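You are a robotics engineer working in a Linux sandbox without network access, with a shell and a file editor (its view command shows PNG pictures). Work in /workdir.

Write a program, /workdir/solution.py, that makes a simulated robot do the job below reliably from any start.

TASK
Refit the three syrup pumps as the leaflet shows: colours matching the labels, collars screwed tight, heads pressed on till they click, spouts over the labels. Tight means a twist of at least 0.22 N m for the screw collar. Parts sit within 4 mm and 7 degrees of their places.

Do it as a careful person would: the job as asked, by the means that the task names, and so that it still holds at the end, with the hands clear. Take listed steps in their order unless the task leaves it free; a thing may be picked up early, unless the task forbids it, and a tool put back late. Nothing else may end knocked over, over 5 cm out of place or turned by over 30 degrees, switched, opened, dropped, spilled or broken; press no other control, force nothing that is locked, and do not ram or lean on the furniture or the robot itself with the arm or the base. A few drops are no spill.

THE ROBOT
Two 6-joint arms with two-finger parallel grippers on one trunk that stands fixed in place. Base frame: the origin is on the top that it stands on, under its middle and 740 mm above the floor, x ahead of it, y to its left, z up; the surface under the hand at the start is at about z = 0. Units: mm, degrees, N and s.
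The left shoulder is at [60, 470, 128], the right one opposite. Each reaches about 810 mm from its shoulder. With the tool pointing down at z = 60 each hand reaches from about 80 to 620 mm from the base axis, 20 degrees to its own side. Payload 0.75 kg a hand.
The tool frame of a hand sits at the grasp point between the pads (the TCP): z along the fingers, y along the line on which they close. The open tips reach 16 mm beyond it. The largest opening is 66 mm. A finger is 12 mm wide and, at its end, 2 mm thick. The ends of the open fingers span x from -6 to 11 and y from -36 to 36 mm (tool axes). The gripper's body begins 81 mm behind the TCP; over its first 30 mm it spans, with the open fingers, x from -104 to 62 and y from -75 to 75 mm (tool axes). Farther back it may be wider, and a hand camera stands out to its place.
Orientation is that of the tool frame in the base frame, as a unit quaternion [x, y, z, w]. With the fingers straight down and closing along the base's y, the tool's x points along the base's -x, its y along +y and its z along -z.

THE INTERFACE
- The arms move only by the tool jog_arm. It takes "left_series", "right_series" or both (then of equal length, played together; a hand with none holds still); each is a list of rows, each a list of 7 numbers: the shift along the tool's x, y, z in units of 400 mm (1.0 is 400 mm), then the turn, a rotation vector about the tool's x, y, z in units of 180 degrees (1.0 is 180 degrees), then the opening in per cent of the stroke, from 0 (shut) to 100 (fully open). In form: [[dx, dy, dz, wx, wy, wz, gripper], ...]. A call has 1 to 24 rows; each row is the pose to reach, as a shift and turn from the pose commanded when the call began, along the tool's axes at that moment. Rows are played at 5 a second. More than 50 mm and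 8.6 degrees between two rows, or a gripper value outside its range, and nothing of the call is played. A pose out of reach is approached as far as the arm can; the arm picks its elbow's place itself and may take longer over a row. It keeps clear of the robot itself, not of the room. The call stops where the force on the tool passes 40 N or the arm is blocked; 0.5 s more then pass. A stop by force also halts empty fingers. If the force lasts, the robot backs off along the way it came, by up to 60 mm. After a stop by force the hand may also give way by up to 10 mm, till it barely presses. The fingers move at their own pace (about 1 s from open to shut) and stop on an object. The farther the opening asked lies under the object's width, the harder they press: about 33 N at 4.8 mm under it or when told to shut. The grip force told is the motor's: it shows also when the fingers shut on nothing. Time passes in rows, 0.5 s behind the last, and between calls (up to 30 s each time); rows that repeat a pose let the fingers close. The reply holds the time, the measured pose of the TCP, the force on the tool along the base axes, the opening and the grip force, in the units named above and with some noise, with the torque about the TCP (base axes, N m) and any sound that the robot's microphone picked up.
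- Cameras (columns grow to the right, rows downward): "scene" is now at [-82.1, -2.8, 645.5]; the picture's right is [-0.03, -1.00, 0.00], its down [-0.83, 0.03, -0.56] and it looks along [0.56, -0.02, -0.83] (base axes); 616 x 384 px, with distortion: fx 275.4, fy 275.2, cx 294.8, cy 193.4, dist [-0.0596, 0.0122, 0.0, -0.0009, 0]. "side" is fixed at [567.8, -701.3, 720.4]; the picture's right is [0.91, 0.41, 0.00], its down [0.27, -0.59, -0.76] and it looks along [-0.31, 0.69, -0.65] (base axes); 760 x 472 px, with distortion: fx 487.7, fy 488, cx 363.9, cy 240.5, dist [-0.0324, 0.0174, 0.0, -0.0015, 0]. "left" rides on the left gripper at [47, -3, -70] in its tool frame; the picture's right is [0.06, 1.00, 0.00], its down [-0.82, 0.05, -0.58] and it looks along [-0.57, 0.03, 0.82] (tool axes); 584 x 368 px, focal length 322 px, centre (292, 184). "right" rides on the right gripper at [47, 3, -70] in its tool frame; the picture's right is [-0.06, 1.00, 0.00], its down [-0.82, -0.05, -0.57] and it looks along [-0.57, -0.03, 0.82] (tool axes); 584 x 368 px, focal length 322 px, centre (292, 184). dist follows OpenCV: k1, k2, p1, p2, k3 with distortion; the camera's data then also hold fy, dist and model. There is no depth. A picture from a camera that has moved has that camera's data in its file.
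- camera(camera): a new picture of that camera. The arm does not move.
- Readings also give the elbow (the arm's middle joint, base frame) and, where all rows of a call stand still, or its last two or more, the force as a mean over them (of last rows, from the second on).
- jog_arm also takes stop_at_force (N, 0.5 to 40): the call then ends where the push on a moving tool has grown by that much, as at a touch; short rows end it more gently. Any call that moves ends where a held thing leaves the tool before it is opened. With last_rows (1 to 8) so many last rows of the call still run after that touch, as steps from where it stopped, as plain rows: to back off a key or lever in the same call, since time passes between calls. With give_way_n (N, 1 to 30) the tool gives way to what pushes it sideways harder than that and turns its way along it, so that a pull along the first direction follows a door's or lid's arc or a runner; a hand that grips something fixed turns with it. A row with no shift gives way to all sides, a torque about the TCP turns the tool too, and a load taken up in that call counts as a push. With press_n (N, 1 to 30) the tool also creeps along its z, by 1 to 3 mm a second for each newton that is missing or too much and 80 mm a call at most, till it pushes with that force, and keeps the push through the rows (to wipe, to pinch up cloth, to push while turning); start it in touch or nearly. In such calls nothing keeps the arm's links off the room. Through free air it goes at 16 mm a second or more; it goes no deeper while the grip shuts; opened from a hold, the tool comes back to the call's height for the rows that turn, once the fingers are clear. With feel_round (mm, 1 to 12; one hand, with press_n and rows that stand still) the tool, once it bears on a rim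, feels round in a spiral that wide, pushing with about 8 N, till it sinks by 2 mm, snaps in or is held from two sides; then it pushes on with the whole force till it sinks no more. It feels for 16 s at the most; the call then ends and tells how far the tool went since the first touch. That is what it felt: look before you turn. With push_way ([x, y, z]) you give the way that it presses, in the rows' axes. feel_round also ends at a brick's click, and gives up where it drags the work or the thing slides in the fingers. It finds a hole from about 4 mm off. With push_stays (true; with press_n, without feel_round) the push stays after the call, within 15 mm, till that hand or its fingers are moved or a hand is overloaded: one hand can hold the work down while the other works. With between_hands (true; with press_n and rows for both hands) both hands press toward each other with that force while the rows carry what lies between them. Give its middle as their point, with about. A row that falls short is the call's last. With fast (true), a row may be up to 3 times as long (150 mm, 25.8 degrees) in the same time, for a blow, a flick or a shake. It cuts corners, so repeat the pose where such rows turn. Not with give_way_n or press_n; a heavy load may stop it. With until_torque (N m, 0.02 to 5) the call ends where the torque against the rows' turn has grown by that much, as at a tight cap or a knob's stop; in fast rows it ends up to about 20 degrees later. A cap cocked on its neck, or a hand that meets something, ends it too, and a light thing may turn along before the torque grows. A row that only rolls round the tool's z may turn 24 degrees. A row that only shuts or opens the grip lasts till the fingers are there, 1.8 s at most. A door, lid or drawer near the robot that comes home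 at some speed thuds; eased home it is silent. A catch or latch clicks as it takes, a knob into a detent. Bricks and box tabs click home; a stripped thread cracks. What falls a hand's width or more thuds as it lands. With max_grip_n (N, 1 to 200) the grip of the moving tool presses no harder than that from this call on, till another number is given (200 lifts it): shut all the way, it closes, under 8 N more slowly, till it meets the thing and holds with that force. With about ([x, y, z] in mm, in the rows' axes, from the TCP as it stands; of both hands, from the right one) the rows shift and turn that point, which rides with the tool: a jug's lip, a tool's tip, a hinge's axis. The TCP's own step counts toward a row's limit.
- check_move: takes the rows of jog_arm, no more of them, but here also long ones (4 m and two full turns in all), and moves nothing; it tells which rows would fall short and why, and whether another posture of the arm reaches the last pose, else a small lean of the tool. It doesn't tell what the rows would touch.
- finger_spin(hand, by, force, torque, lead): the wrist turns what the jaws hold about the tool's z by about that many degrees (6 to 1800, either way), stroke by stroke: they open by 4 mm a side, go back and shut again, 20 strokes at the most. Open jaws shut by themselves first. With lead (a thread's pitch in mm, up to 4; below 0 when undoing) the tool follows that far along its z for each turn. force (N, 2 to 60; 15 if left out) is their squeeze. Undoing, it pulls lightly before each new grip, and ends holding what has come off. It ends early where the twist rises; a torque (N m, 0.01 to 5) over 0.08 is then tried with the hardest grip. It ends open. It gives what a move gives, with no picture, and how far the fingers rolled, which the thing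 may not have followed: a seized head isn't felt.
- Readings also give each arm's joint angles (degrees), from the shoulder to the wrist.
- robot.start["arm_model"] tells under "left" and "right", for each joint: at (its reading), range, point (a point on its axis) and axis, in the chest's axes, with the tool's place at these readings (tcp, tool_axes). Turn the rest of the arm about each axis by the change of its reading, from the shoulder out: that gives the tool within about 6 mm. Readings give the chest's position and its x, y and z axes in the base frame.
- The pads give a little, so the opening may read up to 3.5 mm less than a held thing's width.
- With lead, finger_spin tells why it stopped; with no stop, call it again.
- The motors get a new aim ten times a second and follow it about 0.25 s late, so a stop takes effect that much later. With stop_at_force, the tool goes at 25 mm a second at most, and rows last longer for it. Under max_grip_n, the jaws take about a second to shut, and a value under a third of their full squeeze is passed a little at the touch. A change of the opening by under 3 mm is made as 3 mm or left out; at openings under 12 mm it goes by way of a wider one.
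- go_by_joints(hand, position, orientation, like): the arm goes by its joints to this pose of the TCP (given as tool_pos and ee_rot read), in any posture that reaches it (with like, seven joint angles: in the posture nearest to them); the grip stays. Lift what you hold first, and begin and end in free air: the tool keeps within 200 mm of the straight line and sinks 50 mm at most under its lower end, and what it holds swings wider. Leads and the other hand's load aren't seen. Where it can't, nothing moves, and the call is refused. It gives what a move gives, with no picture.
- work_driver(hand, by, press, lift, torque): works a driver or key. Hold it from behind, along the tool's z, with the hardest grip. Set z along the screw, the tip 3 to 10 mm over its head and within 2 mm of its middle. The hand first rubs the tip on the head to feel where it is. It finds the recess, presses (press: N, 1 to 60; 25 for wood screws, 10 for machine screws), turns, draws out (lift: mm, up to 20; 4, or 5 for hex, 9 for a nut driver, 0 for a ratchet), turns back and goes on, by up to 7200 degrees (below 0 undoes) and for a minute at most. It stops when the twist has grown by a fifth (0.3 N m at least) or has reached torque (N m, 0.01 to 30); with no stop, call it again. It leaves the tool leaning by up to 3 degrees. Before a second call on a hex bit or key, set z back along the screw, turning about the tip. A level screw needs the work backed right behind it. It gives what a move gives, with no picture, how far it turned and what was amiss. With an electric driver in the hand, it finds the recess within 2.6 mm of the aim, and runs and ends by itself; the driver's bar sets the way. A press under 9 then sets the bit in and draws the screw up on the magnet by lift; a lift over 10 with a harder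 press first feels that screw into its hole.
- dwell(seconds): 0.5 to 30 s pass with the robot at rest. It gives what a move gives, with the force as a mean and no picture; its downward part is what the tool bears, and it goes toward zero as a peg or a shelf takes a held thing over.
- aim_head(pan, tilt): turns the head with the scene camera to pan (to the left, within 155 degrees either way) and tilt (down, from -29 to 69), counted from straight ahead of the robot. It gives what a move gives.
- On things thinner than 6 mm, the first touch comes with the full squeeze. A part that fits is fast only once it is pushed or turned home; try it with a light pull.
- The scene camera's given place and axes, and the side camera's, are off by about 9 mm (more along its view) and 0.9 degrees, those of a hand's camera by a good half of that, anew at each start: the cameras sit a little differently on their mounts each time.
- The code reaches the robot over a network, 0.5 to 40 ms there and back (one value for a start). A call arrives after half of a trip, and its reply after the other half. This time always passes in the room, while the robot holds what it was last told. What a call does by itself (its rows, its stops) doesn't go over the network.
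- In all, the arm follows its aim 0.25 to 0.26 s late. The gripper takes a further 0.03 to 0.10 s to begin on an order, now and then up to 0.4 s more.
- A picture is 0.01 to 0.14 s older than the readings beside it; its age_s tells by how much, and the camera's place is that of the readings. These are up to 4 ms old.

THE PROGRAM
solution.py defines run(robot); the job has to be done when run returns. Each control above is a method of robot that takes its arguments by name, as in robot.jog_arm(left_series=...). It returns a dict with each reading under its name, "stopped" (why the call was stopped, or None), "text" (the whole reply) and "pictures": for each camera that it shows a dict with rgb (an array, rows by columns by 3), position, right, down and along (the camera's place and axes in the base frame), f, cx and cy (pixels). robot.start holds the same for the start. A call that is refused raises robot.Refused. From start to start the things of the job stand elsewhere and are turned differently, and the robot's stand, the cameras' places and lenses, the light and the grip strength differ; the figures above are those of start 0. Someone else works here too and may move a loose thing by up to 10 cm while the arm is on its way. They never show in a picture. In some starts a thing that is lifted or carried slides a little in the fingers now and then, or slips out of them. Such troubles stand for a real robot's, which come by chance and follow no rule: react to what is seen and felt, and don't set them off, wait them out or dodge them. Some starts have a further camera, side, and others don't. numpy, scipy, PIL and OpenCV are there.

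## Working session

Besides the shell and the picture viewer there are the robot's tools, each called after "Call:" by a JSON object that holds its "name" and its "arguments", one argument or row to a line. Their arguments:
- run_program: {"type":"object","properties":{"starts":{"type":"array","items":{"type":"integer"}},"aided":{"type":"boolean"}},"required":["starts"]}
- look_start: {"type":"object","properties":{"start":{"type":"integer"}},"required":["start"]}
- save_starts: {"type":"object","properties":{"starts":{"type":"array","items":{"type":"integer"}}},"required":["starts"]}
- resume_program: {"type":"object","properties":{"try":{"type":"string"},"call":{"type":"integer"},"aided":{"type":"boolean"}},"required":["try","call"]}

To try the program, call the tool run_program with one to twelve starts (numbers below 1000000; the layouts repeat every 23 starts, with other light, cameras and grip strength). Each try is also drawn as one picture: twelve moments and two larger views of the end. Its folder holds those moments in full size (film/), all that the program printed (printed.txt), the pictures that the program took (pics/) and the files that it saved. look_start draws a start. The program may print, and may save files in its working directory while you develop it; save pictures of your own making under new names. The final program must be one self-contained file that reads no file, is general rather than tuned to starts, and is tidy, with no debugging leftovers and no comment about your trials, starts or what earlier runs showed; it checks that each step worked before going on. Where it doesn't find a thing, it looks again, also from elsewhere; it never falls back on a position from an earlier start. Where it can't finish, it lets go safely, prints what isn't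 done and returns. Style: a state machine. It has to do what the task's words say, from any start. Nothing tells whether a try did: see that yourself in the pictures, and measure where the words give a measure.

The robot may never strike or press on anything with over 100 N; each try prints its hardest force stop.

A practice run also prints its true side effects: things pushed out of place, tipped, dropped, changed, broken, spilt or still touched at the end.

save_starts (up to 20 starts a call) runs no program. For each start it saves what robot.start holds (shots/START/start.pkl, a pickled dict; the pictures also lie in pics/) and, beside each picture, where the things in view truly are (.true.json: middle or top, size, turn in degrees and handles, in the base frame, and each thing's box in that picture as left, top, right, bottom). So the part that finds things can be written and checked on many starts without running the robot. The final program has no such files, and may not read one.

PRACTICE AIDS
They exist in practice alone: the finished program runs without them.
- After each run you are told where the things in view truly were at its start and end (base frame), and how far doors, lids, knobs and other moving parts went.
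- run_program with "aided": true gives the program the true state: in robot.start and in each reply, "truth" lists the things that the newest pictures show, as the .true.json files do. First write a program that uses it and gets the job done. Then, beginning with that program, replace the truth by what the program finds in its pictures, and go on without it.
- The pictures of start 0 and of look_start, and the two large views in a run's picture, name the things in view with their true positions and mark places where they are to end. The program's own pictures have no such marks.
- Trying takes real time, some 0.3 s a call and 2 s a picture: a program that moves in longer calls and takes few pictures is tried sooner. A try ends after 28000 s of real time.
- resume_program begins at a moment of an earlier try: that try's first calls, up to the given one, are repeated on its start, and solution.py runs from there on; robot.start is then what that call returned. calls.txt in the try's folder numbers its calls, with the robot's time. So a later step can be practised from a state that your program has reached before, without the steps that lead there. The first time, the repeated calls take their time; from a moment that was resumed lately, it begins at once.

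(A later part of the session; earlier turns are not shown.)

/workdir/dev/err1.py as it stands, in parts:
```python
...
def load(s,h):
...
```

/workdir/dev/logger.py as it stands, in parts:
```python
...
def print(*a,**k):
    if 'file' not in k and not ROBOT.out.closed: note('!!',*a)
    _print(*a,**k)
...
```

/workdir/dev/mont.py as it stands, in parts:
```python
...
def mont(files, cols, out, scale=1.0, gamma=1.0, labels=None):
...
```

```bash
cd /workdir && cat src/34_stock.py src/40_plan.py
```

```text
# ---------------------------------------------------------------- finding the parts

LOOSE_KINDS = (COLLAR, *HEADS.values())
NEAR = 430.0        # from farther off, a camera doesn't make out a small part
TILE = 80.0
NO_SHIFT = np.zeros((1, 3))


class Thing:
    """A part that has been seen: standing in a holder, standing loose, or astray in any pose."""

    def __init__(self, kind, pose, holder=None, astray=False):
        self.kind, self.pose, self.holder, self.astray = kind, pose, holder, astray
        self.shape = kind.stored if holder else kind.shape
        self.lift = kind.lift if holder else 35.0

    def middle(self):
        return self.pose(self.shape.middle)

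    def fit(self, views, guess, reaches=(4, 3, 2)):
        spread = (freedom(2, 4, pivot=guess.axes @ self.shape.middle) if self.astray
                  else freedom((2.5, 2.5, self.kind.depth_spread), (0, 0, 4.5)))
        return Fit(views, self.shape, guess, spread, reaches)

    def sighted(self, view):
        """Look for it from near by: its pose, or None if it isn't about where it was."""
        guesses = turned(self.pose, 30, 7.5) if self.shape.spout and not self.astray else [self.pose]
        shifts = grid(7.5, 1.5, view.pose.axes.T[:2]) if self.astray else grid(15, 1.5)
        if self.holder:
            score, pose = scan(view, self.shape, guesses, shifts)
        else:
            score, pose = scan([view], self.kind, guesses, shifts, likeness)
        fit = self.fit([view], pose)
        note("sighted", score, fit.quality, self.pose.twist_to(fit.pose) * [1, 1, 1, 57.3, 57.3, 57.3])
        return fit.pose if score > 0.3 and fit.quality > 0.35 else None


def likeness(views, kind, pose, shifts, slack=1.2):
    """For each shift: how like a part the views are, by its edges and by its tone."""
    shape, slack = (COILS, max(slack, 1.0)) if kind is SPRING else (kind.shape, slack)
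    scores = [by_grain(view, shape, pose, shifts, slack) for view in views]
    return np.mean(scores + [by_tone(view, kind.shape, pose, shifts, 1.6) for view in views if kind.shape.tone], 0)


def fitted_astray(views, kind, guess):
    """A part that is fitted to the views in all directions, and its likeness."""
    thing = Thing(kind, guess, astray=True)
    thing.pose = thing.fit(views, guess).pose
    return likeness(views, kind, thing.pose, NO_SHIFT, 0.3)[0], thing


def located(views, kind, place):
    """The likeliest pose of a part that has come to rest about a place, perhaps leaning: a likeness, and the thing."""
    middle, finds = Pose(kind.shape.middle), []
    shifts = np.vstack([grid(25 if kind.shape.spout else 15, 2.5) + height * UP for height in (0, 6.5, 13)])
    tilts = np.vstack([np.zeros(3), np.eye(3), -np.eye(3)]) * min(1, 50 / kind.shape.height)
    for rest in kind.rests:
        _, pose = scan(views, kind, [Pose(place) * pose for pose in rest], shifts, likeness)
        for step in (12, 8, 5, 3):
            guesses = [(pose * middle).moved(np.r_[0, 0, 0, tilt]) * middle.inverse() for tilt in rad(step) * tilts]
            _, pose = scan(views, kind, guesses, grid(2, 1, np.eye(3)) * step / 8, likeness)
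        finds.append(fitted_astray(views, kind, pose))
    note("located", kind.name, [(round(score, 2), int(deg(np.arccos(thing.pose.axes[2, 2])))) for score, thing in finds])
    return max(finds, key=first)


def in_hand(view, kind, grip, pose):
    """Look for a held part, which may have slid along its axis or tipped between the pads: a score, and its fit."""
    view = view.fork()
    view.clear[:] = 1
    gripped = pose * grip.frame
    side, up = view.tool.axes[:, 1], gripped.axes[:, 2]
    across = unit(np.cross(side, up))
    axes = np.array([across, np.cross(up, across), up])
    pivot, tilts = Pose(gripped.at), np.arange(-15, 15.1, 1.5)
    guesses = [pivot * Pose(axes=rot_of(side * rad(tilt))) * pivot.inverse() * pose for tilt in tilts]
    shifts = np.array(list(itertools.product(np.arange(-3, 3.1, 0.5), (-0.5, 0, 0.5), np.arange(-14, 14.1, 0.7))))
    tolls = (0.015 * shifts[:, 0] ** 2 + 0.008 * np.hypot(2, tilts[:, None])
             + 0.02 / kind.depth_spread ** 0.5 * np.log1p(shifts[:, 2] ** 2))
    score, found = scan(view, kind.shape, guesses, shifts @ axes, kind.cue, tolls)
    spread = freedom((0.5, 0.3, kind.depth_spread), (0.5, 1.5, 3), axes.T, gripped.at - pose.at)
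    return score, Fit([view], kind.shape, found, spread, (3, 2, 2))


class Stock:
    """The holders and parts that have been seen; each is an obstacle, too."""

    def __init__(self, cell):
        self.cell = cell
        self.holders = {}
        self.things = []
        self.mirages = []       # places where a part seemed to be, and wasn't
        self.fallen = {}        # for each kind that has been lost, where

    def of(self, kind):
        return [thing for thing in self.things if thing.kind is kind]

    def add(self, thing):
        for old in [old for old in self.things if old is thing or norm(old.middle() - thing.middle()) < 15]:
            self.drop(old)
        self.things.append(thing)
        self.cell.obstacles.put(thing, *blocks_of(thing.kind, thing.pose))

    def drop(self, thing):
        if thing in self.things:
            self.things.remove(thing)
            self.cell.obstacles.put(thing)

    def doubts(self, place):
        return sum(norm((place - mirage)[:2]) < 25 for mirage in self.mirages)

    def put_holder(self, holder, pose):
        """Record where a holder stands; if that is a new place, what it holds has to be looked at again."""
        old = self.holders.get(holder)
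        if old and (norm(old.at - pose.at) > 10 or abs(old.axes[:, 0] @ pose.axes[:, 1]) > 0.1):
            self.empty(holder)
        self.holders[holder] = pose
        low, high = holder.shape.low, holder.shape.high
        self.cell.obstacles.put(holder, *[block(pose * Pose((a + b) / 2), (b - a)[:2] / 2, -100, (b - a)[2] / 2)
                                          for a, b in zip(low, high)])

    def empty(self, holder):
        for thing in [thing for thing in self.things if thing.holder is holder]:
            self.drop(thing)

    def track_holder(self, view, holder):
        """Tells whether a holder is still about where it was."""
        _, pose = scan(view, holder.shape, turned(self.holders[holder], 4, 2), grid(8, 2))
        fit = Fit([view], holder.shape, pose, freedom((3, 3, 1), (0, 0, 2)), (5, 3, 2))
        note("holder", holder.name, fit.count, fit.quality, fit.pose.at - self.holders[holder].at)
        return fit.quality > 0.25

    def take_in(self, view):
        """Record the holders and the standing parts that a view shows."""
        view = self.cell.past_pumps(view)
        self.cell.hide_station(view)
        self.take_in_holders(view)
        for holder, pose in self.holders.items():
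            if norm(pose.at - view.pose.at) < NEAR:
                self.take_in_slots(view, holder, pose)
        for thing in self.things:
            if thing.holder:
                hide_thing(view, thing)
        for kind in LOOSE_KINDS:
            if kind not in self.fallen:
                self.take_in_loose(view, kind)

    def take_in_holders(self, view):
        finds = {holder: [scan(view, holder.shape, turned(Pose(place), 90, 6), grid(45, 5))
                          for place in peaks(view, "blue", holder.top * 0.6, 60, 3)] + [(0.0, None)]
                 for holder in (STAND, BOARD)}
        pairs = [pair for pair in itertools.product(*finds.values())
                 if not (pair[0][1] and pair[1][1]) or norm(pair[0][1].at - pair[1][1].at) > 95]
        for holder, (score, pose) in zip(finds, max(pairs, key=lambda pair: sum(max(find[0], 0.4) for find in pair))):
            if score > 0.4:
                fit = Fit([view], holder.shape, pose, freedom((5, 5, 1), (0, 0, 4)), (6, 4, 3, 2))
                note("see", holder.name, score, fit.quality, fit.pose.at, deg(bearing(fit.pose.axes[:, 0])))
                if fit.quality > 0.4 and norm(fit.pose.at - self.holders.get(holder, fit.pose).at) < 130:
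                    self.put_holder(holder, fit.pose)

    def take_in_slots(self, view, holder, pose):
        best = {}
        for place, kind in holder.slots:
            thing = Thing(kind, Pose(pose.at * [1, 1, 0], pose.axes) * Pose(place), holder)
            score, thing.pose = scan(view, thing.shape, [thing.pose], grid(4, 1))
            if score > 0.4:
                best[place[:2]] = max(best.get(place[:2], (0, None)), (score + (kind is not SPRING), thing), key=first)
        note("slots", [(thing.kind.name, round(float(score % 1), 2)) for score, thing in best.values()])
        for _, thing in best.values():
            self.add(thing)

    def take_in_loose(self, view, kind):
        finds = []
        for place in peaks(view, kind.shape.tone, kind.shape.height / 2, kind.shape.radii.max(), 6):
            thing = Thing(kind, Pose(place))
            guesses = turned(thing.pose, 180, 15) if kind.shape.spout else [thing.pose]
            score, pose = scan(view, kind.shape, guesses, grid(12, max(1.5, norm(place - view.pose.at) / 300)))
            if score > 0.45 and not self.doubts(pose.at):
                fit = thing.fit([view], pose)
                note("see", kind.name, score, fit.quality, fit.pose.at, deg(bearing(fit.pose.axes[:, 0])))
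                if fit.quality > 0.35:
                    finds.append((score, Thing(kind, fit.pose)))
        for _, thing in sorted(finds, key=first)[-3 if kind is COLLAR else -1:]:
            for old in self.of(kind) if kind is not COLLAR else ():
                self.drop(old)
            self.add(thing)

    def past_things(self, view):
        """A copy of a view in which all that is known is hidden, except for the station and the holders."""
        view = self.cell.past_pumps(view)
        for thing in self.things:
            hide_thing(view, thing)
        return view

    def ground(self, places):
        """The height of the surface at these places on which a part may lie: the table, or the top of something."""
        return STATION_TOP * (self.cell.obstacles.distances(places * [1, 1, 0] + (STATION_TOP - 6) * UP).min(0) < 0)

    def hints(self, view, kind):
        """The places at which a view seems to show a part of a kind in whatever pose, the likeliest first."""
        view, finds = self.past_things(view), []
        toned = cv2.dilate(view.tone(kind.shape.tone) * view.clear, DISC, iterations=3) if kind.shape.tone else view.clear
        for level in (STATION_TOP, 0.0):
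            for tile in table_places(TILE) + level * UP:
                shifts = grid(TILE / 2, 2.5)
                points = tile + shifts + 10 * UP
                shifts = shifts[view.showing(points) & (sample(toned, view.project(points)[:, None])[:, 0] > 0.5)
                                & (norm(points - view.pose.at, axis=1) < NEAR)]
                shifts = shifts[self.ground(tile + shifts) == level] if len(shifts) else shifts
                if len(shifts) > 7:
                    guesses = [Pose(tile) * pose for rest in kind.rests for pose in rest]
                    score, pose = scan([view], kind, guesses, shifts, likeness)
                    if score > 0.2:
                        score, thing = fitted_astray([view], kind, pose)
                        finds.append((score - 0.15 * self.doubts(thing.middle()), thing.middle() * [1, 1, 0] + level * UP))
            self.cell.hide_station(view)
        note("hints", kind.name, [(round(score, 2), place.round()) for score, place in sorted(finds, key=first)[:-4:-1]])
        return [place for score, place in sorted(finds, key=first, reverse=True) if score > kind.least - 0.06]

    def inspect(self, kind, place):
        """Look closely at a place from several sides; tells whether a part of this kind is there, and records it."""
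        views, score, thing = [], 0.0, None
        while len(views) < 3:
            view = self.cell.look_at(place + grid(10, 10) + 12 * UP, 150, 15, views)
            if not view:
                break
            views.append(self.past_things(view))
            score, thing = located(views, kind, place)
            place = np.r_[thing.middle()[:2], place[2]]
            if score < kind.least - 0.1:
                break
        note("inspected", place, score)
        if score > kind.least:
            self.add(thing)
        else:
            self.mirages.append(place)
        return score > kind.least

    def views(self, kind, around):
        """Ever more views in which a kind of part may be found: from the head, of its holder, and of the whole table."""
        cell, views = self.cell, []
        yield cell.scene_view()
        for distance, (holder, pose) in itertools.product((230, 280), list(self.holders.items())):
            if kind in holder.kinds:
                view = cell.look_at(pose(np.array([(x, y, holder.top + 10) for (x, y, _), _ in holder.slots])), distance, 35, views)
                if view:
                    views.append(view)
                    yield view
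        unseen = table_places(30)
        unseen = unseen[np.argsort(norm(unseen - around * [1, 1, 0], axis=1))]
        unseen[:, 2] = self.ground(unseen) + 16
        unseen = unseen[cell.obstacles.distances(unseen).min(0) > 0]
        while len(unseen):
            view = cell.look_at(unseen[norm(unseen - unseen[0], axis=1) < 50], 260, 10)
            unseen = unseen[1:]
            if view:
                yield view
                seen = norm(unseen - view.pose.at, axis=1) < NEAR - 50
                for shift in grid(15, 30):
                    seen &= view.showing(unseen + shift)
                unseen = unseen[~(seen & cell.obstacles.in_sight(view.pose.at, unseen, 10))]


def hide_thing(view, thing):
    view.hide(thing.pose(1.15 * (thing.shape.skin - thing.shape.middle) + thing.shape.middle))


def table_places(step):
    return np.array([[x, y, 0.0] for x in np.arange(-60, 580, step) for y in np.arange(-560, 561, step)])


# ---------------------------------------------------------------- choosing a grasp

APPROACH = 45.0     # how far behind a grasp the hand stops to look
HOVER = 14.0        # how far over its entry a part is brought through free air
TURNS = rad(np.arange(-180, 180, 10))
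SPOUT_TURNS = [turn for turn in TURNS if abs(np.sin(turn)) < 0.66]
MEETINGS = [Pose([x, 0, z], rot_y(rad(lean))) for x, z in ((240, 320), (200, 400), (280, 400), (190, 470))
            for lean in (-45, -20, 0)]


class Berth:
    """Where a part is let go, how far above that it first meets something, and the obstacles that it may touch there."""

    def __init__(self, pose, lead_in, spared=()):
        self.pose, self.lead_in, self.spared = pose, lead_in, spared


class Grasp:
    """An arm, one of a part's grips, the fingers' opening before it, and the tool's pose in the part's frame."""

    def __init__(self, arm, grip, turn, pitch, spread=SPREAD):
        self.arm, self.grip, self.opening = arm, grip, grip.width + spread
        axes = grip.frame.axes @ tool_down(turn, pitch)
        self.tool = Pose(grip.frame.at - axes @ PAD, axes)


def summed(costs):
    """The sum of costs that are worked out one by one, up to the first infinite one."""
    total = 0.0
    for cost in costs:
        total += cost
        if total == np.inf:
            break
    return total


def cheapest(priced, extra, patience=60):
    """Of (cost, choice) pairs, the one that is best with an extra cost; patience limits the feasible ones tried."""
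    best = (np.inf, None)
    for cost, choice in sorted(priced, key=first):
        if cost >= best[0] or not patience:
            break
        cost += extra(choice)
        patience -= cost < np.inf
        best = min(best, (cost, choice), key=first)
    return best


def pick_cost(cell, grasp, thing):
    tool = thing.pose * grasp.tool
    spared = (thing,) if grasp.grip is thing.kind.grip else ()
    return summed(cell.unease(grasp.arm, pose, grasp.opening, allowed, -1.0 * thing.astray) for pose, allowed in (
        (tool, spared), (backed(tool, 15), spared), (backed(tool, APPROACH), (thing,)), (raised(tool, thing.lift), (thing,))))


def place_cost(cell, grasp, berth, tool):
    return summed(cell.unease(grasp.arm, pose, grasp.opening, berth.spared)
                  for pose in (raised(tool, berth.lead_in + HOVER + 5), tool, backed(tool, APPROACH)))


def placings(cell, kind, berth):
    """The grasps in which a part can be put into a berth, as (cost, grasp)."""
    priced = []
    for arm, pitch in itertools.product(cell.arms, rad(np.arange(0, 45, 5))):
        grasps = [Grasp(arm, kind.grip, turn, pitch) for turn in (SPOUT_TURNS if kind.shape.spout else TURNS)]
        costs = np.array([place_cost(cell, grasp, berth, berth.pose * grasp.tool) for grasp in grasps])
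        costs = (costs if kind.shape.spout else np.full_like(costs, costs.min())) + (pitch / rad(18)) ** 2
        priced += [(cost, grasp) for cost, grasp in zip(costs, grasps) if cost < np.inf]
    return priced


def plan_move(cell, thing, placings):
    """The easiest grasp in which a thing can be both picked up and placed: its cost, and the grasp."""
    return cheapest(placings, lambda grasp: pick_cost(cell, grasp, thing), 120)


def free_spots(cell, around, spared=()):
    """Places on the table with room for a part and the fingers round it, the handiest first."""
    places = np.array([[x, y, 20.0] for x in range(80, 420, 30) for y in range(-240, 241, 30)])
    places = places[(cell.obstacles.distances(places, ("table", *spared)).min(0) > 58) & (cell.leaflet.distances(places)[0] > 40)]
    return sorted(places * [1, 1, 0], key=lambda place: abs(place[1] - around[1] / 2) + 0.3 * abs(place[0] - 200))


def plan_relay(cell, thing, berth, final):
    """A way to a berth in two moves, by a free spot on the table: the cost, the first grasp, and the spot."""
    plans = [(np.inf, None, None)]
    for place in free_spots(cell, (berth.pose.at + thing.pose.at) / 2, (thing,))[:12:2]:
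        spot = Berth(Pose(place, berth.pose.axes), 0, (thing,))
        onward, _ = plan_move(cell, Thing(thing.kind, spot.pose), final)
        if onward < min(plans, key=first)[0]:
            cost, grasp = plan_move(cell, thing, placings(cell, thing.kind, spot))
            plans.append((cost + onward, grasp, spot))
    return min(plans, key=first)


def hands_gap(giving, taking):
    """The least distance between the hands while one closes in on a part and the other then leaves it."""
    return min(ball_gap(hand_balls(holding.tool, holding.grip.width), hand_balls(backed(moving.tool, back), moving.opening))
               for holding, moving in ((giving, taking), (taking, giving)) for back in (0, 15, 35))


def plan_meeting(cell, giving, final):
    """How a part that is held in one grasp gets into the other hand: the cost, that hand's grasp, and the part's pose."""
    def crowding(taking):
        gap = hands_gap(giving, taking)
        angle = np.arccos(np.clip(giving.tool.axes[:, 2] @ taking.tool.axes[:, 2], -1, 1))
        return max(0, 12 - gap) ** 2 / 10 + ((angle - rad(95)) / rad(25)) ** 2 if gap > 2 else np.inf

    def poses(taking):
        """The part at each meeting place, with both tools leaning alike toward each other."""
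        ways = giving.tool.axes[:, 2], taking.tool.axes[:, 2]
        across, up = unit(ways[1] - ways[0]) * np.sign(giving.arm.kin.shoulder[1]), -unit(ways[0] + ways[1])
        axes = np.array([np.cross(across, up), across, up])
        return [meeting * Pose(-axes @ taking.grip.frame.at, axes) for meeting in MEETINGS]

    priced = [(cost + crowding(taking), taking) for cost, taking in final if taking.arm is not giving.arm]
    cost, choice = cheapest(
        [(cost, (taking, pose)) for cost, taking in sorted(priced, key=first)[:8] if cost < np.inf for pose in poses(taking)],
        lambda choice: summed(cell.unease(grasp.arm, backed(choice[1] * grasp.tool, back), grasp.opening, least=12) / 2
                              for back in (0, APPROACH) for grasp in (giving, choice[0])))
    return cost, *(choice or (None, None))


def plan_pickup(cell, thing, final):
    """The easiest grasp of a thing by one of its other grips, to hand it over from: the cost, and the grasp."""
    grasps = [Grasp(arm, grip, turn, pitch, 10.0) for arm in cell.arms for grip in thing.kind.other_grips
              for turn in TURNS for pitch in rad(np.arange(-180, 180, 15))]
    priced = [(pick_cost(cell, grasp, thing), grasp) for grasp in grasps if (thing.pose * grasp.tool).axes[2, 2] < -0.62]
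    return cheapest(priced, lambda grasp: plan_meeting(cell, grasp, final)[0], 12)


def plan(cell, things, berth):
    """Which thing to bring to a berth and how: the cost, the thing, its grasp, and a spot for a relay if there is one."""
    final = placings(cell, things[0].kind, berth)
    plans = [(*plan_move(cell, thing, final), None, thing) for thing in things]
    for thing in things:
        if min(plans, key=first)[0] > 30 and thing.pose.axes[2, 2] > 0.9 and thing.kind is not BARREL:
            cost, grasp, spot = plan_relay(cell, thing, berth, final)
            plans.append((cost + 8, grasp, spot, thing))
        if min(plans, key=first)[0] > 60 and thing.astray:
            cost, grasp = plan_pickup(cell, thing, final)
            plans.append((cost + 12, grasp, None, thing))
    return min(plans, key=first)
```

```bash
cd /workdir && cat dev/logger.py dev/sab.py dev/ed.py dev/lib.py dev/g2.py dev/g3.py dev/s3.py dev/nt; ls runs
```

```text
import pickle, time, os, traceback
np.set_printoptions(precision=1,suppress=True,linewidth=200)
class Logged:
    """dev only: logs the calls; pickles as nothing"""
    def __init__(s,r):
        s.r=r; s.start=r.start; s.Refused=r.Refused; s.log=[]; s.t0=time.time(); s.n=0; s.views=[]; s.tag=''; s.job=''; s.out=open('notes.txt','w'); s.last={}; s.truth=[]
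    def __getattr__(s,n):
        if n.startswith('__'): raise AttributeError(n)
        def f(**kw):
            rep=getattr(s.r,n)(**kw); s.n+=1; s.last=rep if n!='camera' else s.last; s.truth=rep.get('truth') or s.truth
            s.log.append((s.n,n,kw,{k:v for k,v in rep.items() if k!='pictures'}))
            for l in rep.get('text','').split('\n'):
                if l.startswith(('heard','stopped')) and 'as much as was asked' not in l or 'reach' in l: note('>>',l[:150])
            return rep
        return f
    def save(s):
        pickle.dump(s.log,open('log.pkl','wb')); pickle.dump(s.views,open('views.pkl','wb')); print('calls',s.n,'real %.0f'%(time.time()-s.t0),'cpu %.0f'%time.process_time()); s.out.close()
def note(*a):
    print(ROBOT.n,*['%.2f'%x if isinstance(x,(float,np.floating)) else x for x in a],file=ROBOT.out,flush=True)
def _pp(p): return p and (p.at.copy(),p.axes.copy())
_look=Arm.look
def _logged_look(self):
    v=_look(self); m=ROBOT.machine
    ROBOT.views.append(dict(n=ROBOT.n,side=self.side,jpg=cv2.imencode('.png',v.rgb)[1] if 0 else None,pose=_pp(v.pose),tool=_pp(v.tool),gap=self.gap,tag=ROBOT.tag,job=ROBOT.job,
        held=_pp(self.held),station=_pp(m.cell.station),focal=v.focal,centre=v.centre,thing=_pp(m.thing and m.thing.pose),pic=sum(e[1]=='camera' for e in ROBOT.log))); return v
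Arm.look=_logged_look
def held_log(m,v): pass
class _P(pickle.Pickler):
    def persistent_id(s,o):
        if isinstance(o,Logged): return 'ROBOT'
        if isinstance(o,type) and globals().get(o.__name__) is o and o.__module__==Arm.__module__: return 'G:'+o.__name__
        if isinstance(o,View): return 'NONE'
        if isinstance(o,(Kind,Holder,Solid)):
            for k,v in NAMED.items():
                if v is o: return 'N:'+k
NAMED={}
for _k in(NECK,BARREL,SPRING,COLLAR,*PLUNGERS.values(),*HEADS.values()):
    NAMED[_k.name]=_k
    for _a in('shape','stored','seated'): NAMED[_k.name+'.'+_a]=getattr(_k,_a)
NAMED.update(stand=STAND,board=BOARD)
class _U(pickle.Unpickler):
    def persistent_load(s,p): return ROBOT if p=='ROBOT' else None if p=='NONE' else NAMED[p[2:]] if p[0]=='N' else globals()[p[2:]]
def enter(m,state):
    ROBOT.tag=state.__name__; ROBOT.job=m.jobs and (m.kind.name,m.colour); note('==',ROBOT.tag,*(ROBOT.job if ROBOT.tag=='choose' else ()))
    if ROBOT.tag=='approach' and m.thing.astray:
        c=m.thing.middle(); T=[t for t in ROBOT.truth if m.kind.name.split()[-1] in t['name']]
        t=min(T,key=lambda t:norm(np.array(t['centre'])-c),default=None); note('stray',c,deg(np.arccos(m.thing.pose.axes[2,2])),'truth',t and (t['centre'],t['tilt']))
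    if ROBOT.tag in('choose','recover','screw','check') and ROBOT.n:
        m.resume=ROBOT.tag
        with open(f'state{ROBOT.n}.pkl','wb') as f: _P(f).dump(m)
_print=print
def print(*a,**k):
    if 'file' not in k and not ROBOT.out.closed: note('!!',*a)
    _print(*a,**k)
def run(robot):
    global ROBOT
    ROBOT=robot=Logged(robot)
    try:
        if os.path.exists('/workdir/dev/resume.txt') and robot.start['time']>0:
            run_,n=open('/workdir/dev/resume.txt').read().split(); m=_U(open(f'/workdir/runs/{run_}/state{n}.pkl','rb')).load(); robot.n=int(n)
            st=pickle.load(open('/workdir/shots/0/start.pkl','rb'))
            for a in m.cell.arms: a.lens=View(st['pictures'][a.side])
            robot.machine=m; m.run(getattr(m,m.resume))
        else: m=robot.machine=Refit(robot); m.run(m.prepare)
    except Exception: traceback.print_exc()
    finally: robot.save()


# dev only: lets go of some parts in mid-carry
_follow=Arm.follow
def _sab_follow(arm,path):
    m=ROBOT.machine
    if not hasattr(m,'doomed'):
        m.rng=np.random.default_rng(int(ROBOT.start['left_tool_pos'][0]*100+ROBOT.start['left_tool_pos'][1]*10)%10000+SAB_SEED)
        m.doomed={3*g+int(m.rng.integers(3)) for g in SAB_GROUPS}
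    j=15-len(m.jobs)
    if not (arm.held and ROBOT.tag=='carry' and len(path)>2 and j in m.doomed): return _follow(arm,path)
    m.doomed.remove(j); k=int(m.rng.integers(1,len(path)+1))
    if k>14: _follow(arm,path[:k-10]); path=path[k-10:]; k=10
    path=path[:k+2]
    def jog(rows,**o):
        rows=[[*row,0 if i<k-1 else 100*(arm.width+8)/STROKE] for i,row in enumerate(np.array(rows,float).tolist())]
        arm.read(ROBOT.jog_arm(**{arm.side+'_series':rows},**o))
    arm.jog=jog; arm.play(path+path[-1:]*2); del arm.jog
    raise Setback('SABOTAGE '+m.kind.name+' at '+str(arm.pose().at.round()))
Arm.follow=_sab_follow
SAB_SEED=0; SAB_GROUPS=range(5)
def sub(f,a,b):
    f='/workdir/src/'+f if '/' not in f else f
    s=open(f).read(); assert s.count(a)==1,(f,s.count(a),a); open(f,'w').write(s.replace(a,b))
def between(f,a,b,new):
    f='/workdir/src/'+f if '/' not in f else f
    s=open(f).read(); assert s.count(a)==1,(f,s.count(a),a); i=s.index(a); j=s.index(b,i+1) if b else len(s); open(f,'w').write(s[:i]+new+s[j:])
K,V,S,C,R,A,L,T,P,M='10_kin.py 12_vision.py 14_shapes.py 16_calib.py 18_room.py 20_arm.py 30_cell.py 34_stock.py 40_plan.py 50_machine.py'.split()
import glob,pickle,json,sys,time,os,re
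for _f in sorted(glob.glob('/workdir/src/*.py')): exec(open(_f).read())
from mont import mont
np.set_printoptions(precision=2,suppress=True,linewidth=200)
def note(*a): print(*['%.2f'%x if isinstance(x,(float,np.floating)) else x for x in a])
def enter(*a): pass
def held_log(*a): pass
KINDS={k.name:k for k in (BARREL,SPRING,COLLAR,*PLUNGERS.values(),*HEADS.values())}
def draw(view,items,scale=1.0,gamma=0.7):
    im=(255*(view.rgb[:,:,::-1]/255.)**gamma).astype('u1'); im=cv2.resize(im,None,fx=scale,fy=scale,interpolation=cv2.INTER_CUBIC)
    for shape,pose in items:
        for e,t in shape(pose.inverse()(view.pose.at)):
            if len(e):
                for u in view.project(pose(e[:,0])): cv2.circle(im,tuple(np.clip(np.round((u+.5)*scale-.5),-9,9000).astype(int).tolist()),int(scale>2.5),(0,0,255) if t else (0,255,255),-1)
    return im
def crop(im,view,p,scale,w=150,h=None):
    h=h or w; u=((view.project(np.array(p,float))+.5)*scale).astype(int)
    im=cv2.copyMakeBorder(im,h,h,w,w,cv2.BORDER_CONSTANT); u=np.clip(u,0,[im.shape[1]-2*w,im.shape[0]-2*h])
    return im[u[1]:u[1]+2*h,u[0]:u[0]+2*w]
def folder(run):
    run=str(run); return sorted(glob.glob('/workdir/runs/'+(run if '_' in run else '%03d_*'%int(run))))[0]
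def load_views(run,tag=None,ns=None,kind=None):
    out=[]; F=folder(run)
    files=sorted(glob.glob(F+'/pics/*.png'),key=lambda f:int(os.path.basename(f).split('_')[0]))
    files=files[len(files)-sum(e[1]=='camera' for e in pickle.load(open(F+'/log.pkl','rb'))):]
    for d in pickle.load(open(F+'/views.pkl','rb')):
        if tag is not None and d['tag'] not in tag.split(): continue
        if ns is not None and d['n'] not in ns: continue
        if kind is not None and not (d['job'] and kind in d['job'][0]): continue
        f=files[d['pic']-1]; assert d['side'] in f
        at,ax=d['pose']; v=View(dict(rgb=cv2.imread(f)[:,:,::-1],position=at,right=ax[:,0],down=ax[:,1],along=ax[:,2],f=d['focal'][0],cx=d['centre'][0]+.5,cy=d['centre'][1]+.5))
        v.gap=d['gap']; v.n=d['n']; v.tag=d['tag']; v.side=d['side']; v.job=d['job']; v.kind=KINDS[d['job'][0]] if d['job'] else None; v.run=os.path.basename(F)
        for k in('tool','held','station','thing'): setattr(v,k,d[k] and Pose(*d[k]))
        for sg in(1,-1): v.hide(v.tool((FINGER_HULL+[0,v.gap/2,0])*[1,sg,1]))
        out.append(v)
    return out
def seat_of(v,h): return v.station*Pose(NECKS[v.job[1]]+h*UP,rot_z(np.pi))
def plot(x,ys,lo,hi,title='',w=250,h=160,xt=5,yt=.2):
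    im=np.full((h,w,3),255,'u1'); X=lambda v:((v-x[0])/(x[-1]-x[0])*(w-1)).astype(int); Y=lambda v:((hi-np.array(v))/(hi-lo)*(h-1)).astype(int)
    for t in np.arange(np.ceil(x[0]/xt)*xt,x[-1],xt): im[:,X(t)]=120 if abs(t)<1e-6 else 225
    for t in np.arange(np.ceil(lo/yt)*yt,hi,yt): im[min(Y(t),h-1)]=120 if abs(t)<1e-6 else 225
    for y,c in zip(ys,[(200,0,0),(0,0,220),(0,150,0),(0,150,200),(150,0,150)]*9): cv2.polylines(im,[np.c_[X(x),Y(y)].astype(np.int32)],False,c)
    cv2.putText(im,title,(3,13),0,.45,(0,0,0)); im[-1]=im[:,-1]=0
    return im
def load_log(run): return {e[0]:e for e in pickle.load(open(folder(run)+'/log.pkl','rb'))}
class FakeRobot:
    class Refused(Exception): pass
    def __init__(s,k=0): s.start=pickle.load(open(f'/workdir/shots/{k}/start.pkl','rb'))
NAMED={}
for _k in(NECK,BARREL,SPRING,COLLAR,*PLUNGERS.values(),*HEADS.values()):
    NAMED[_k.name]=_k
    for _a in('shape','stored','seated'): NAMED[_k.name+'.'+_a]=getattr(_k,_a)
NAMED.update(stand=STAND,board=BOARD)
class _U(pickle.Unpickler):
    def persistent_load(s,p): return FakeRobot() if p=='ROBOT' else None if p=='NONE' else NAMED[p[2:]] if p[0]=='N' else globals()[p[2:]]
def load_state(run,n):
    F=folder(run); n=max(k for k in(int(re.findall(r'state(\d+)',f)[0]) for f in glob.glob(F+'/state*.pkl')) if k<=n)
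    m=_U(open(F+f'/state{n}.pkl','rb')).load()
    for a in m.cell.arms: a.lens=View(m.robot.start['pictures'][a.side])
    return m
from lib import *
run=sys.argv[1]; L=load_log(run)
for n in range(int(sys.argv[2]),int(sys.argv[3])+1):
    _,name,kw,r=L[n]
    if name=='camera': 
        if len(sys.argv)>4: print(n,'cam',[(t['name'][-6:],t['centre'],t['tilt']) for t in r.get('truth',[]) if sys.argv[4] in t['name']])
        continue
    s='left' if 'left_series' in kw else 'right'
    print(n,s,len(kw.get(s+'_series',[])),'open %.0f'%(kw[s+'_series'][-1][6]*.66),r[s+'_tool_pos'],'gap',r[s+'_finger_gap'],'grip',r[s+'_grip_force'],'F',r[s+'_wrist_force'],(r.get('stopped') or '')[:70],[l for l in r['text'].split('\n') if l.startswith('heard')])
from lib import *
run=sys.argv[1]; ims=[]
for v in load_views(run,ns=list(map(int,sys.argv[3:]))):
    it=[(v.kind.shape,v.thing)] if v.thing and v.tag=='approach' else [(v.kind.shape,v.tool*v.held)] if v.held else []
    im=draw(v,it,float(sys.argv[2])); cv2.putText(im,str(v.n)+' '+v.tag,(5,20),0,.6,(255,255,0)); ims.append(im)
mont(ims,int(1300/ims[0].shape[1]) or 1,'m1.png')
from lib import *
def truth_in_mine(v,L,name):
    T=L[v.n][3].get('truth') or []
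    st=[t for e in L.values() for t in (e[3].get('truth') or []) if 'station' in t['name']][0]
    F=Pose(v.station.at*[1,1,0],v.station.axes)*Pose(np.array(st['centre'])*[1,1,0],rot_z(rad(st['yaw']+90))).inverse()
    return [(F(np.array(t['centre'],float)),t['tilt']) for t in T if name in t['name']]
def wires(eye):
    near=np.vstack([e for e,_ in COILS(eye)])
    E=np.vstack([circle_edge(z*UP,6.8,24) for z in np.linspace(0.5,39.5,14)]); p=E[:,0]; rays=eye-p
    end=39.5 if eye[2]>20 else .5
    m=p+rays*((end-p[:,2])/rays[:,2])[:,None]
    far=E[(norm(m[:,:2],axis=1)<5.8)&(rays[:,2]*(end-p[:,2])>0)]
    return [(np.vstack([near,far]),None)]
def est(v,pose):
    sh=grid(10,1); out={}
    s,p=scan(v,SPRING.stored,[pose],grid(15,1.5)); out['old']=(s,Fit([v],SPRING.stored,p,freedom((2.5,2.5,.2),0),(4,3,2)).pose)
    out['tone']=scan(v,SPRING.shape,[pose],sh,lambda *a:by_tone(*a,1.6))
    out['like']=scan([v],SPRING,[pose],sh,likeness)
    out['like+F']=(0,Fit([v],SPRING.shape,out['like'][1],freedom((2.5,2.5,.2),0),(4,3,2)).pose)
    out['coil']=scan(v,COILS,[pose],sh,lambda *a:by_grain(*a,1.0))
    out['wires']=scan(v,wires,[pose],sh,lambda *a:by_grain(*a,1.0))
    out['wires.6']=scan(v,wires,[pose],sh,lambda *a:by_grain(*a,.6))
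    out['w+t']=scan(v,wires,[pose],sh,lambda v,s,p,sh:(by_grain(v,s,p,sh,.8)*2+by_tone(v,SPRING.shape,p,sh,1.6))/3)
    return out
if __name__=='__main__':
  R={}
  for run in ('020_start4','020_start5','020_start7','020_start8','021_start6','021_start9','021_start10','021_start11'):
    L=load_log(run)
    for v in load_views(run,'approach',kind='spring'):
        T=[c for c,tilt in truth_in_mine(v,L,'spring') if tilt<3 and abs(c[2]-33)<2 and norm(c-v.thing(20*UP))<15]
        if not T: continue
        pose=Pose(T[0]-20*UP); fw=unit(-v.tool.axes[:,0]*[1,1,0]); 
        for k,(s,p) in est(v,pose).items(): d=p.at-pose.at; R.setdefault(k,[]).append((s,d@fw,d@np.cross(UP,fw)))
  for k,r in R.items(): r=np.array(r); print(k,len(r),'score min %.2f mean %.2f'%(r[:,0].min(),r[:,0].mean()),'fw %.1f+-%.1f'%(r[:,1].mean(),r[:,1].std()),np.sort(r[:,1])[[0,1,2,-3,-2,-1]].round(1),'side %.1f+-%.1f'%(r[:,2].mean(),r[:,2].std()))
#!/bin/bash
# nt RUN FROM TO [extra filter]
awk -v a=$2 -v b=$3 '$1>=a && $1<=b' /workdir/runs/$1/notes.txt | grep -v "== \(grasp\|carry\|insert\|release\|check\|approach\|choose\)${4:+\\|$4}" | cut -c1-${W:-140}
003_start22
004_start0
005_start0
006_start0
006_start1
006_start3
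007_start1
008_start1
009_start1
010_start0
011_start0
012_start0
013_start0
014_start0
015_start0
016_start0
017_start0
018_start0
019_start1
019_start2
019_start20
019_start22
020_start4
020_start5
020_start7
020_start8
021_start10
021_start11
021_start6
021_start9
```

```bash
cd /workdir && for s in 10 11; do echo "=== $s"; grep -n "!!" runs/021_start$s/notes.txt | cut -c1-150 | head -40; done
```

```text
=== 10
72:113 !! carry: SABOTAGE barrel at [345.  91. 259.]
79:121 !! check: the barrel isn't on the pink pump
180:207 !! carry: SABOTAGE spring at [288. 154. 184.]
189:214 !! check: the spring isn't on the green pump
220:239 !! approach: the spring isn't where it was
239:248 !! approach: the spring isn't where it was
258:257 !! approach: the spring isn't where it was
277:266 !! approach: the spring isn't where it was
296:275 !! approach: the spring isn't where it was
315:284 !! approach: the spring isn't where it was
334:293 !! approach: the spring isn't where it was
353:302 !! approach: the spring isn't where it was
372:311 !! approach: the spring isn't where it was
391:320 !! approach: the spring isn't where it was
394:323 !! Not done: spring (pink pump), orange plunger (orange pump), green plunger (green pump), pink plunger (pink pump), collar (orange pump), col
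395:323 !! calls 323 real 376 cpu 94
=== 11
27:74 !! carry: SABOTAGE barrel at [300. 152. 247.]
36:82 !! check: the barrel isn't on the orange pump
161:195 !! carry: SABOTAGE spring at [164. 103. 222.]
170:203 !! check: the spring isn't on the orange pump
194:226 !! approach: the spring needs another grasp
197:229 !! choose: no grasp for the spring
221:250 !! approach: the spring needs another grasp
224:253 !! choose: no grasp for the spring
248:276 !! approach: the spring needs another grasp
251:278 !! choose: no grasp for the spring
275:300 !! approach: the spring needs another grasp
278:303 !! choose: no grasp for the spring
281:308 !! Not done: spring (orange pump), spring (green pump), spring (pink pump), orange plunger (orange pump), green plunger (green pump), pink plu
282:308 !! calls 308 real 396 cpu 101
```

```bash
cd /workdir && sed -n '189,258p' runs/021_start10/notes.txt | cut -c1-190; echo; sed -n '170,200p' runs/021_start11/notes.txt | cut -c1-190
```

```text
214 !! check: the spring isn't on the green pump
214 == recover
216 == choose spring green
216 plan spring green [200.1 252.2  13. ] 0.11 left [ 0.  0. 32.] [-0. -0. -1.] None
216 == approach
219 holder board 36 0.95 [-0.4  0.  -0. ]
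219 sighted 0.95 0.82 [ 1.2 -4.4 -0.   0.   0.   0.5]
221 second 0.85 [-0.5  0.2  0.   0.   0.  -0. ]
222 == pick
223 gripped 14.10 [ 0.7 -1.1  3.8]
224 == carry
226 held 0.60 0.56 [-1.3 -0.4  0. ] [-0.1  0.4 -0. ]
226 station 99 0.93 [ 0.4  0.2  0.5  0.   0.  -0.3]
226 guide 0.47 136 0.74 [-0.7 -1.2  0. ]
226 == insert
228 held 0.59 0.61 [0.2 0.  0.1] [ 0.1 -1.5  0.2]
228 guide 0.46 104 0.64 [-1.4  0.3  0.1]
231 mouth [ 0.6 -0.4  4.3] [-1.4  0.3  0. ]
232 in 13 [ 0.6 -0.9 12.9] [ 2.1 -3.5  1.2] None
233 in -2 [ 0.3  0.1 -1.9] [ 1.5 -3.1  0. ] None
233 == release
235 == check
236 station 125 0.93 [-0.5 -0.4 -0.4  0.   0.   0.4]
236 mouth seen 0.73
236 coils 0.29
236 sits [0. 0. 0. 0. 0. 0.]
236 == choose spring pink
236 plan spring pink [170.5 330.5  13. ] 6.70 left [ 0.  0. 32.] [ 0.3  0.1 -0.9] None
236 == approach
239 holder board 38 0.86 [ 0.1  0.3 -0.4]
239 sighted 0.21 0.24 [10.2 12.4  0.   0.   0.  -0. ]
239 !! approach: the spring isn't where it was
239 == recover
241 == choose spring pink
241 == search
243 see stand 0.90 0.92 [404.2 292.3   0.2] -71.87
243 see board 0.86 0.97 [193.1 319.1   0.2] 67.63
243 see collar 0.52 0.85 [ 174.2 -288.2   -0.3] -0.18
243 see orange head 0.60 0.68 [ 438.3 -335.1   -0.2] 152.29
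243 see green head 0.67 0.87 [ 315.1 -209.7   -0.3] 172.90
243 see pink head 0.78 0.88 [ 292.9 -290.6   -0.2] -177.46
245 see stand 0.42 0.97 [406.3 289.3  -0.7] -71.84
245 see board 0.94 0.98 [195.6 315.2  -0.4] 67.46
245 slots []
245 slots [('green plunger', 0.95), ('spring', 0.82), ('pink plunger', 0.84)]
245 == choose spring pink
245 plan spring pink [168.9 329.7  13. ] 6.77 left [ 0.  0. 32.] [ 0.3  0.1 -0.9] None
245 == approach
248 holder board 39 0.89 [ 0.7  0.6 -0.6]
248 sighted 0.31 0.22 [10.9 12.6 -0.   0.   0.   0. ]
248 !! approach: the spring isn't where it was
248 == recover
250 == choose spring pink
250 == search
252 see stand 0.90 0.94 [404.3 292.4   0.1] -71.98
252 see board 0.86 0.97 [193.1 319.2   0.2] 67.62
252 see collar 0.54 0.85 [ 174.1 -288.2   -0.3] -0.08
252 see orange head 0.59 0.70 [ 438.3 -335.2   -0.2] 155.16
252 see green head 0.66 0.87 [ 315.  -209.8   -0.3] 173.05
252 see pink head 0.76 0.86 [ 292.8 -290.7   -0.2] -177.99
254 see stand 0.44 0.95 [406.1 289.3  -0.8] -71.91
254 see board 0.96 0.94 [195.5 315.4  -0.5] 67.47
254 slots []
254 slots [('green plunger', 0.92), ('spring', 0.8), ('pink plunger', 0.75)]
254 == choose spring pink
254 plan spring pink [168.8 329.9  13. ] 6.83 left [ 0.  0. 32.] [ 0.3  0.1 -0.9] None
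254 == approach
257 holder board 40 0.91 [ 0.4 -0.   0.1]
257 sighted 0.29 0.19 [12.7 14.3  0.   0.   0.   0. ]
257 !! approach: the spring isn't where it was

203 !! check: the spring isn't on the orange pump
203 == recover
205 == choose spring orange
205 == search
208 see stand 0.84 0.95 [419.4 239.3  -0.5] -76.17
208 see collar 0.80 0.91 [  64.4 -256.8   -0.3] -0.03
208 see collar 0.69 0.83 [ 223.4 -215.9   -0.1] 0.02
208 see collar 0.66 0.85 [ 169.2 -288.6   -0.1] 0.10
208 see orange head 0.81 0.93 [ 390.6 -383.5   -0.1] 153.70
208 see green head 0.67 0.92 [ 372.7 -202.8   -0. ] 156.81
208 see pink head 0.74 0.77 [ 283.4 -290.1   -0.3] -143.79
210 slots []
210 see collar 0.66 0.79 [ 169.3 -290.    -0.7] 7.23
210 see collar 0.58 0.85 [  64.4 -255.8   -1.2] 8.60
210 hints spring [(np.float64(0.37), array([148., 131.,   0.])), (np.float64(0.26), array([184., 137., 101.])), (np.float64(0.23), array([145., 117.,   0.]))]
212 located spring [(np.float64(0.17), 18), (np.float64(0.55), 87)]
216 located spring [(np.float64(0.17), 27), (np.float64(0.49), 90)]
221 located spring [(np.float64(0.21), 13), (np.float64(0.49), 90)]
221 inspected [148.  131.3   0. ] 0.49
221 == choose spring orange
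221 plan spring orange [152.6 150.5   8.9] 32.26 right [ 0.  0. 10.] [ 1.   0.2 -0.3] None
221 == approach
221 stray [148.  131.3   8.6] 90.84 truth ([152.0, 130.0, 7.0], 90)
226 sighted 0.57 0.63 [ 0.7  2.1 -3.9  1.5 -1.6  1.5]
226 !! approach: the spring needs another grasp
226 == recover
229 == choose spring orange
229 !! choose: no grasp for the spring
229 == recover
232 == choose spring orange
232 == search
```

```bash
cd /workdir/dev && python3 g3.py 021_start10 1.1 239 245 && cp m1.png m2.png && python3 g3.py 021_start11 1.1 212 226
```

```text
(no output)
```

View /workdir/dev/m2.png

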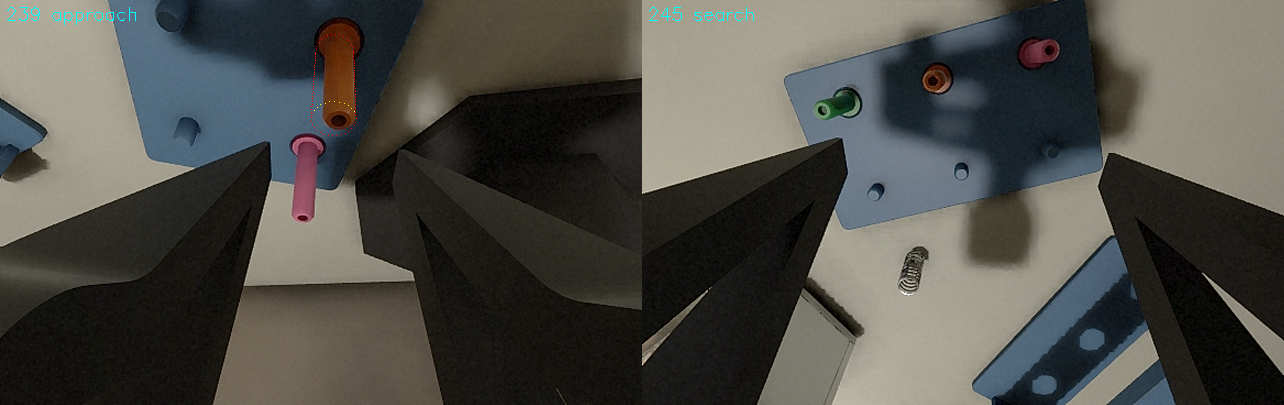

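View /workdir/dev/m1.png

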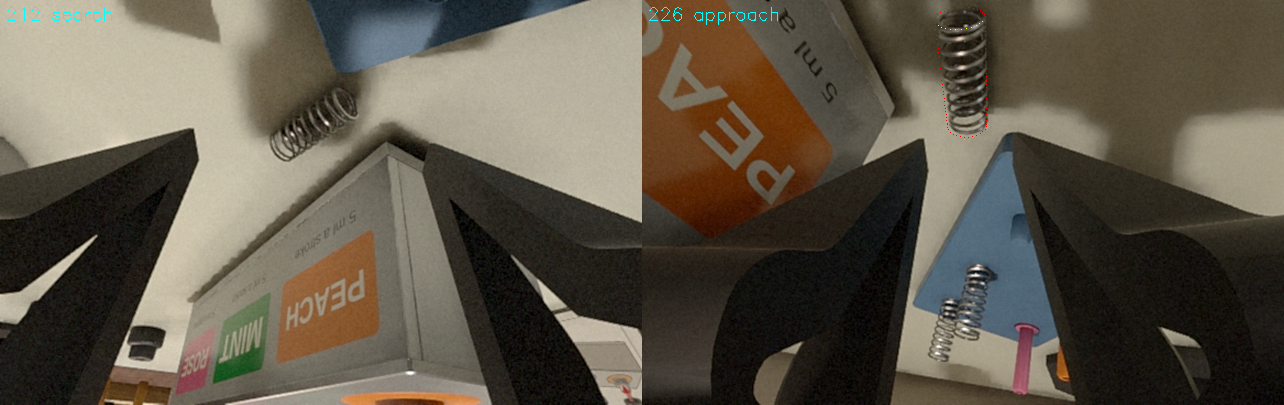

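```bash
cd /workdir && grep -n "board\|slots\|plan spring" runs/021_start11/notes.txt | cut -c1-190 | head -30; python3 - <<'E'
import json,glob
for k in range(23):
    T=json.load(open(glob.glob(f'/workdir/shots/{k}/pics/*scene*.true.json')[0]))
    T=T if isinstance(T,list) else T.get('things',T)
    if k==0: print([t['name'] for t in T]); print(T[0])
E
```

```text
16:66 slots [('barrel', 0.55), ('barrel', 0.95), ('barrel', 0.98)]
94:129 slots []
140:175 slots []
144:177 see board 0.46 0.31 [428.3 262.1   0.1] -76.35
145:177 slots []
153:185 plan spring orange [139.5 202.9  13.6] 0.01 left [ 0.  0. 32.] [ 0. -0. -1.] None
181:210 slots []
190:221 plan spring orange [152.6 150.5   8.9] 32.26 right [ 0.  0. 10.] [ 1.   0.2 -0.3] None
208:237 slots []
217:248 plan spring orange [152.4 151.    9.1] 28.56 left [ 0.  0. 10.] [1.  0.2 0. ] None
235:261 slots []
244:272 plan spring orange [152.6 150.1   7.5] 68.51 left [ 0.  0. 10.] [0.7 0.  0.7] None
262:285 slots []
271:295 plan spring orange [152.7 150.3   7.7] 31.79 left [ 0.  0. 10.] [1.  0.2 0. ] None
['pump barrel', 'pump spring', 'orange plunger', 'pump barrel', 'pump spring', 'green plunger', 'pump barrel', 'pump spring', 'pink plunger', 'screw collar', 'orange pump head', 'screw collar', 'green pump head', 'screw collar', 'pink pump head', 'drying stand']
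{'name': 'pump barrel', 'centre': [393.0, 357.0, 66.0], 'size': [30.0, 30.0, 108.0], 'yaw': -59.0, 'tilt': 0, 'foot_top_z': [12.0, 120.0], 'box': [138, 158, 161, 187]}
```

```bash
cd /workdir && sed -n '1,16p;136,160p' runs/021_start11/notes.txt | cut -c1-190; ls runs/021_start11/pics | sed -n '1,200p' | grep scene
```

```text
0 == prepare
32 calibrated left 14 1.00 0.66 [ 0.3 -0.1 -0.4 -0.2  1.4 -0.4]
61 calibrated right 14 1.00 0.80 [-0.4 -0.4  0.4  0.7  1.  -0.6]
63 anchored [230.7   0.4   0. ] -0.20 0.93
63 == choose barrel orange
63 == search
64 see stand 0.72 0.80 [419.7 239.3  -0.7] -76.42
64 see collar 0.79 0.91 [  64.4 -256.8   -0.3] -0.03
64 see collar 0.69 0.83 [ 223.4 -215.9   -0.1] 0.02
64 see collar 0.66 0.85 [ 169.1 -288.6   -0.1] 0.09
64 see collar 0.46 0.50 [399.6 322.7  -0.4] 0.00
64 see orange head 0.81 0.92 [ 390.6 -383.4   -0.1] 153.77
64 see green head 0.67 0.93 [ 372.8 -202.8   -0. ] 156.94
64 see pink head 0.75 0.76 [ 283.5 -290.1   -0.3] -143.37
66 see stand 0.86 0.81 [419.4 241.5   1.6] -76.35
66 slots [('barrel', 0.55), ('barrel', 0.95), ('barrel', 0.98)]
173 see orange head 0.81 0.92 [ 390.6 -383.4   -0.1] 153.68
173 see green head 0.67 0.93 [ 372.8 -202.8   -0. ] 156.88
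173 see pink head 0.75 0.76 [ 283.3 -290.1   -0.3] -143.81
175 see stand 0.64 0.95 [420.  240.6   0.2] -76.04
175 slots []
175 see green head 0.59 0.87 [ 374.9 -206.9   -1.8] 157.53
175 hints spring [(np.float64(0.22), array([540.,  24.,   0.]))]
177 see stand 0.45 0.42 [502.5 128.4  -0.2] -43.54
177 see board 0.46 0.31 [428.3 262.1   0.1] -76.35
177 slots []
177 see green head 0.80 0.75 [ 374.5 -206.9   -1.2] 156.12
177 hints spring [(np.float64(0.61), array([133., 195.,   0.])), (np.float64(0.53), array([137., 198.,   0.])), (np.float64(0.47), array([250., 274.,   0.]))]
179 located spring [(np.float64(0.66), 10), (np.float64(0.27), 92)]
181 located spring [(np.float64(0.58), 0), (np.float64(0.2), 92)]
185 located spring [(np.float64(0.63), 1), (np.float64(0.18), 71)]
185 inspected [139.8 202.5   0. ] 0.63
185 == choose spring orange
185 plan spring orange [139.5 202.9  13.6] 0.01 left [ 0.  0. 32.] [ 0. -0. -1.] None
185 == approach
185 stray [139.8 202.5  33.3] 1.39 truth ([144.0, 202.0, 33.0], 0)
188 sighted 0.51 0.60 [ 0.1  3.1  1.9  4.1 -0.2 -0.1]
190 second 0.58 [ 0.2  0.5 -0.   0.8 -0.5 -0. ]
192 == pick
193 gripped 13.90 [-0.8  1.4  0.2]
194 == carry
000_scene.json
000_scene.png
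004_scene.json
004_scene.png
077_scene.json
077_scene.png
078_scene.json
078_scene.png
152_scene.json
152_scene.png
204_scene.json
204_scene.png
242_scene.json
242_scene.png
272_scene.json
272_scene.png
298_scene.json
298_scene.png
324_scene.json
324_scene.png
```

```bash
cd /workdir/dev && cat mont.py && python3 - <<'E'
import cv2
from mont import mont
a=[cv2.imread(f'/workdir/runs/021_start11/pics/{n}_scene.png') for n in('078','204')]
mont(a,2,'m1.png')
E
```

```text
import cv2, numpy as np, sys
def mont(files, cols, out, scale=1.0, gamma=1.0, labels=None):
    ims=[]
    for i,f in enumerate(files):
        im=cv2.imread(f) if isinstance(f,str) else f
        if gamma!=1: im=(255*(im/255.)**gamma).astype(np.uint8)
        if scale!=1: im=cv2.resize(im,None,fx=scale,fy=scale,interpolation=cv2.INTER_CUBIC if scale>1 else cv2.INTER_AREA)
        im=np.ascontiguousarray(im)
        if labels: cv2.putText(im,str(labels[i]),(4,16),0,0.55,(0,255,255),1)
        ims.append(im)
    h=max(i.shape[0] for i in ims); w=max(i.shape[1] for i in ims)
    rows=(len(ims)+cols-1)//cols
    M=np.zeros((rows*h,cols*w,3),np.uint8)
    for k,im in enumerate(ims):
        M[k//cols*h:k//cols*h+im.shape[0],k%cols*w:k%cols*w+im.shape[1]]=im
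    cv2.imwrite(out,M)
```

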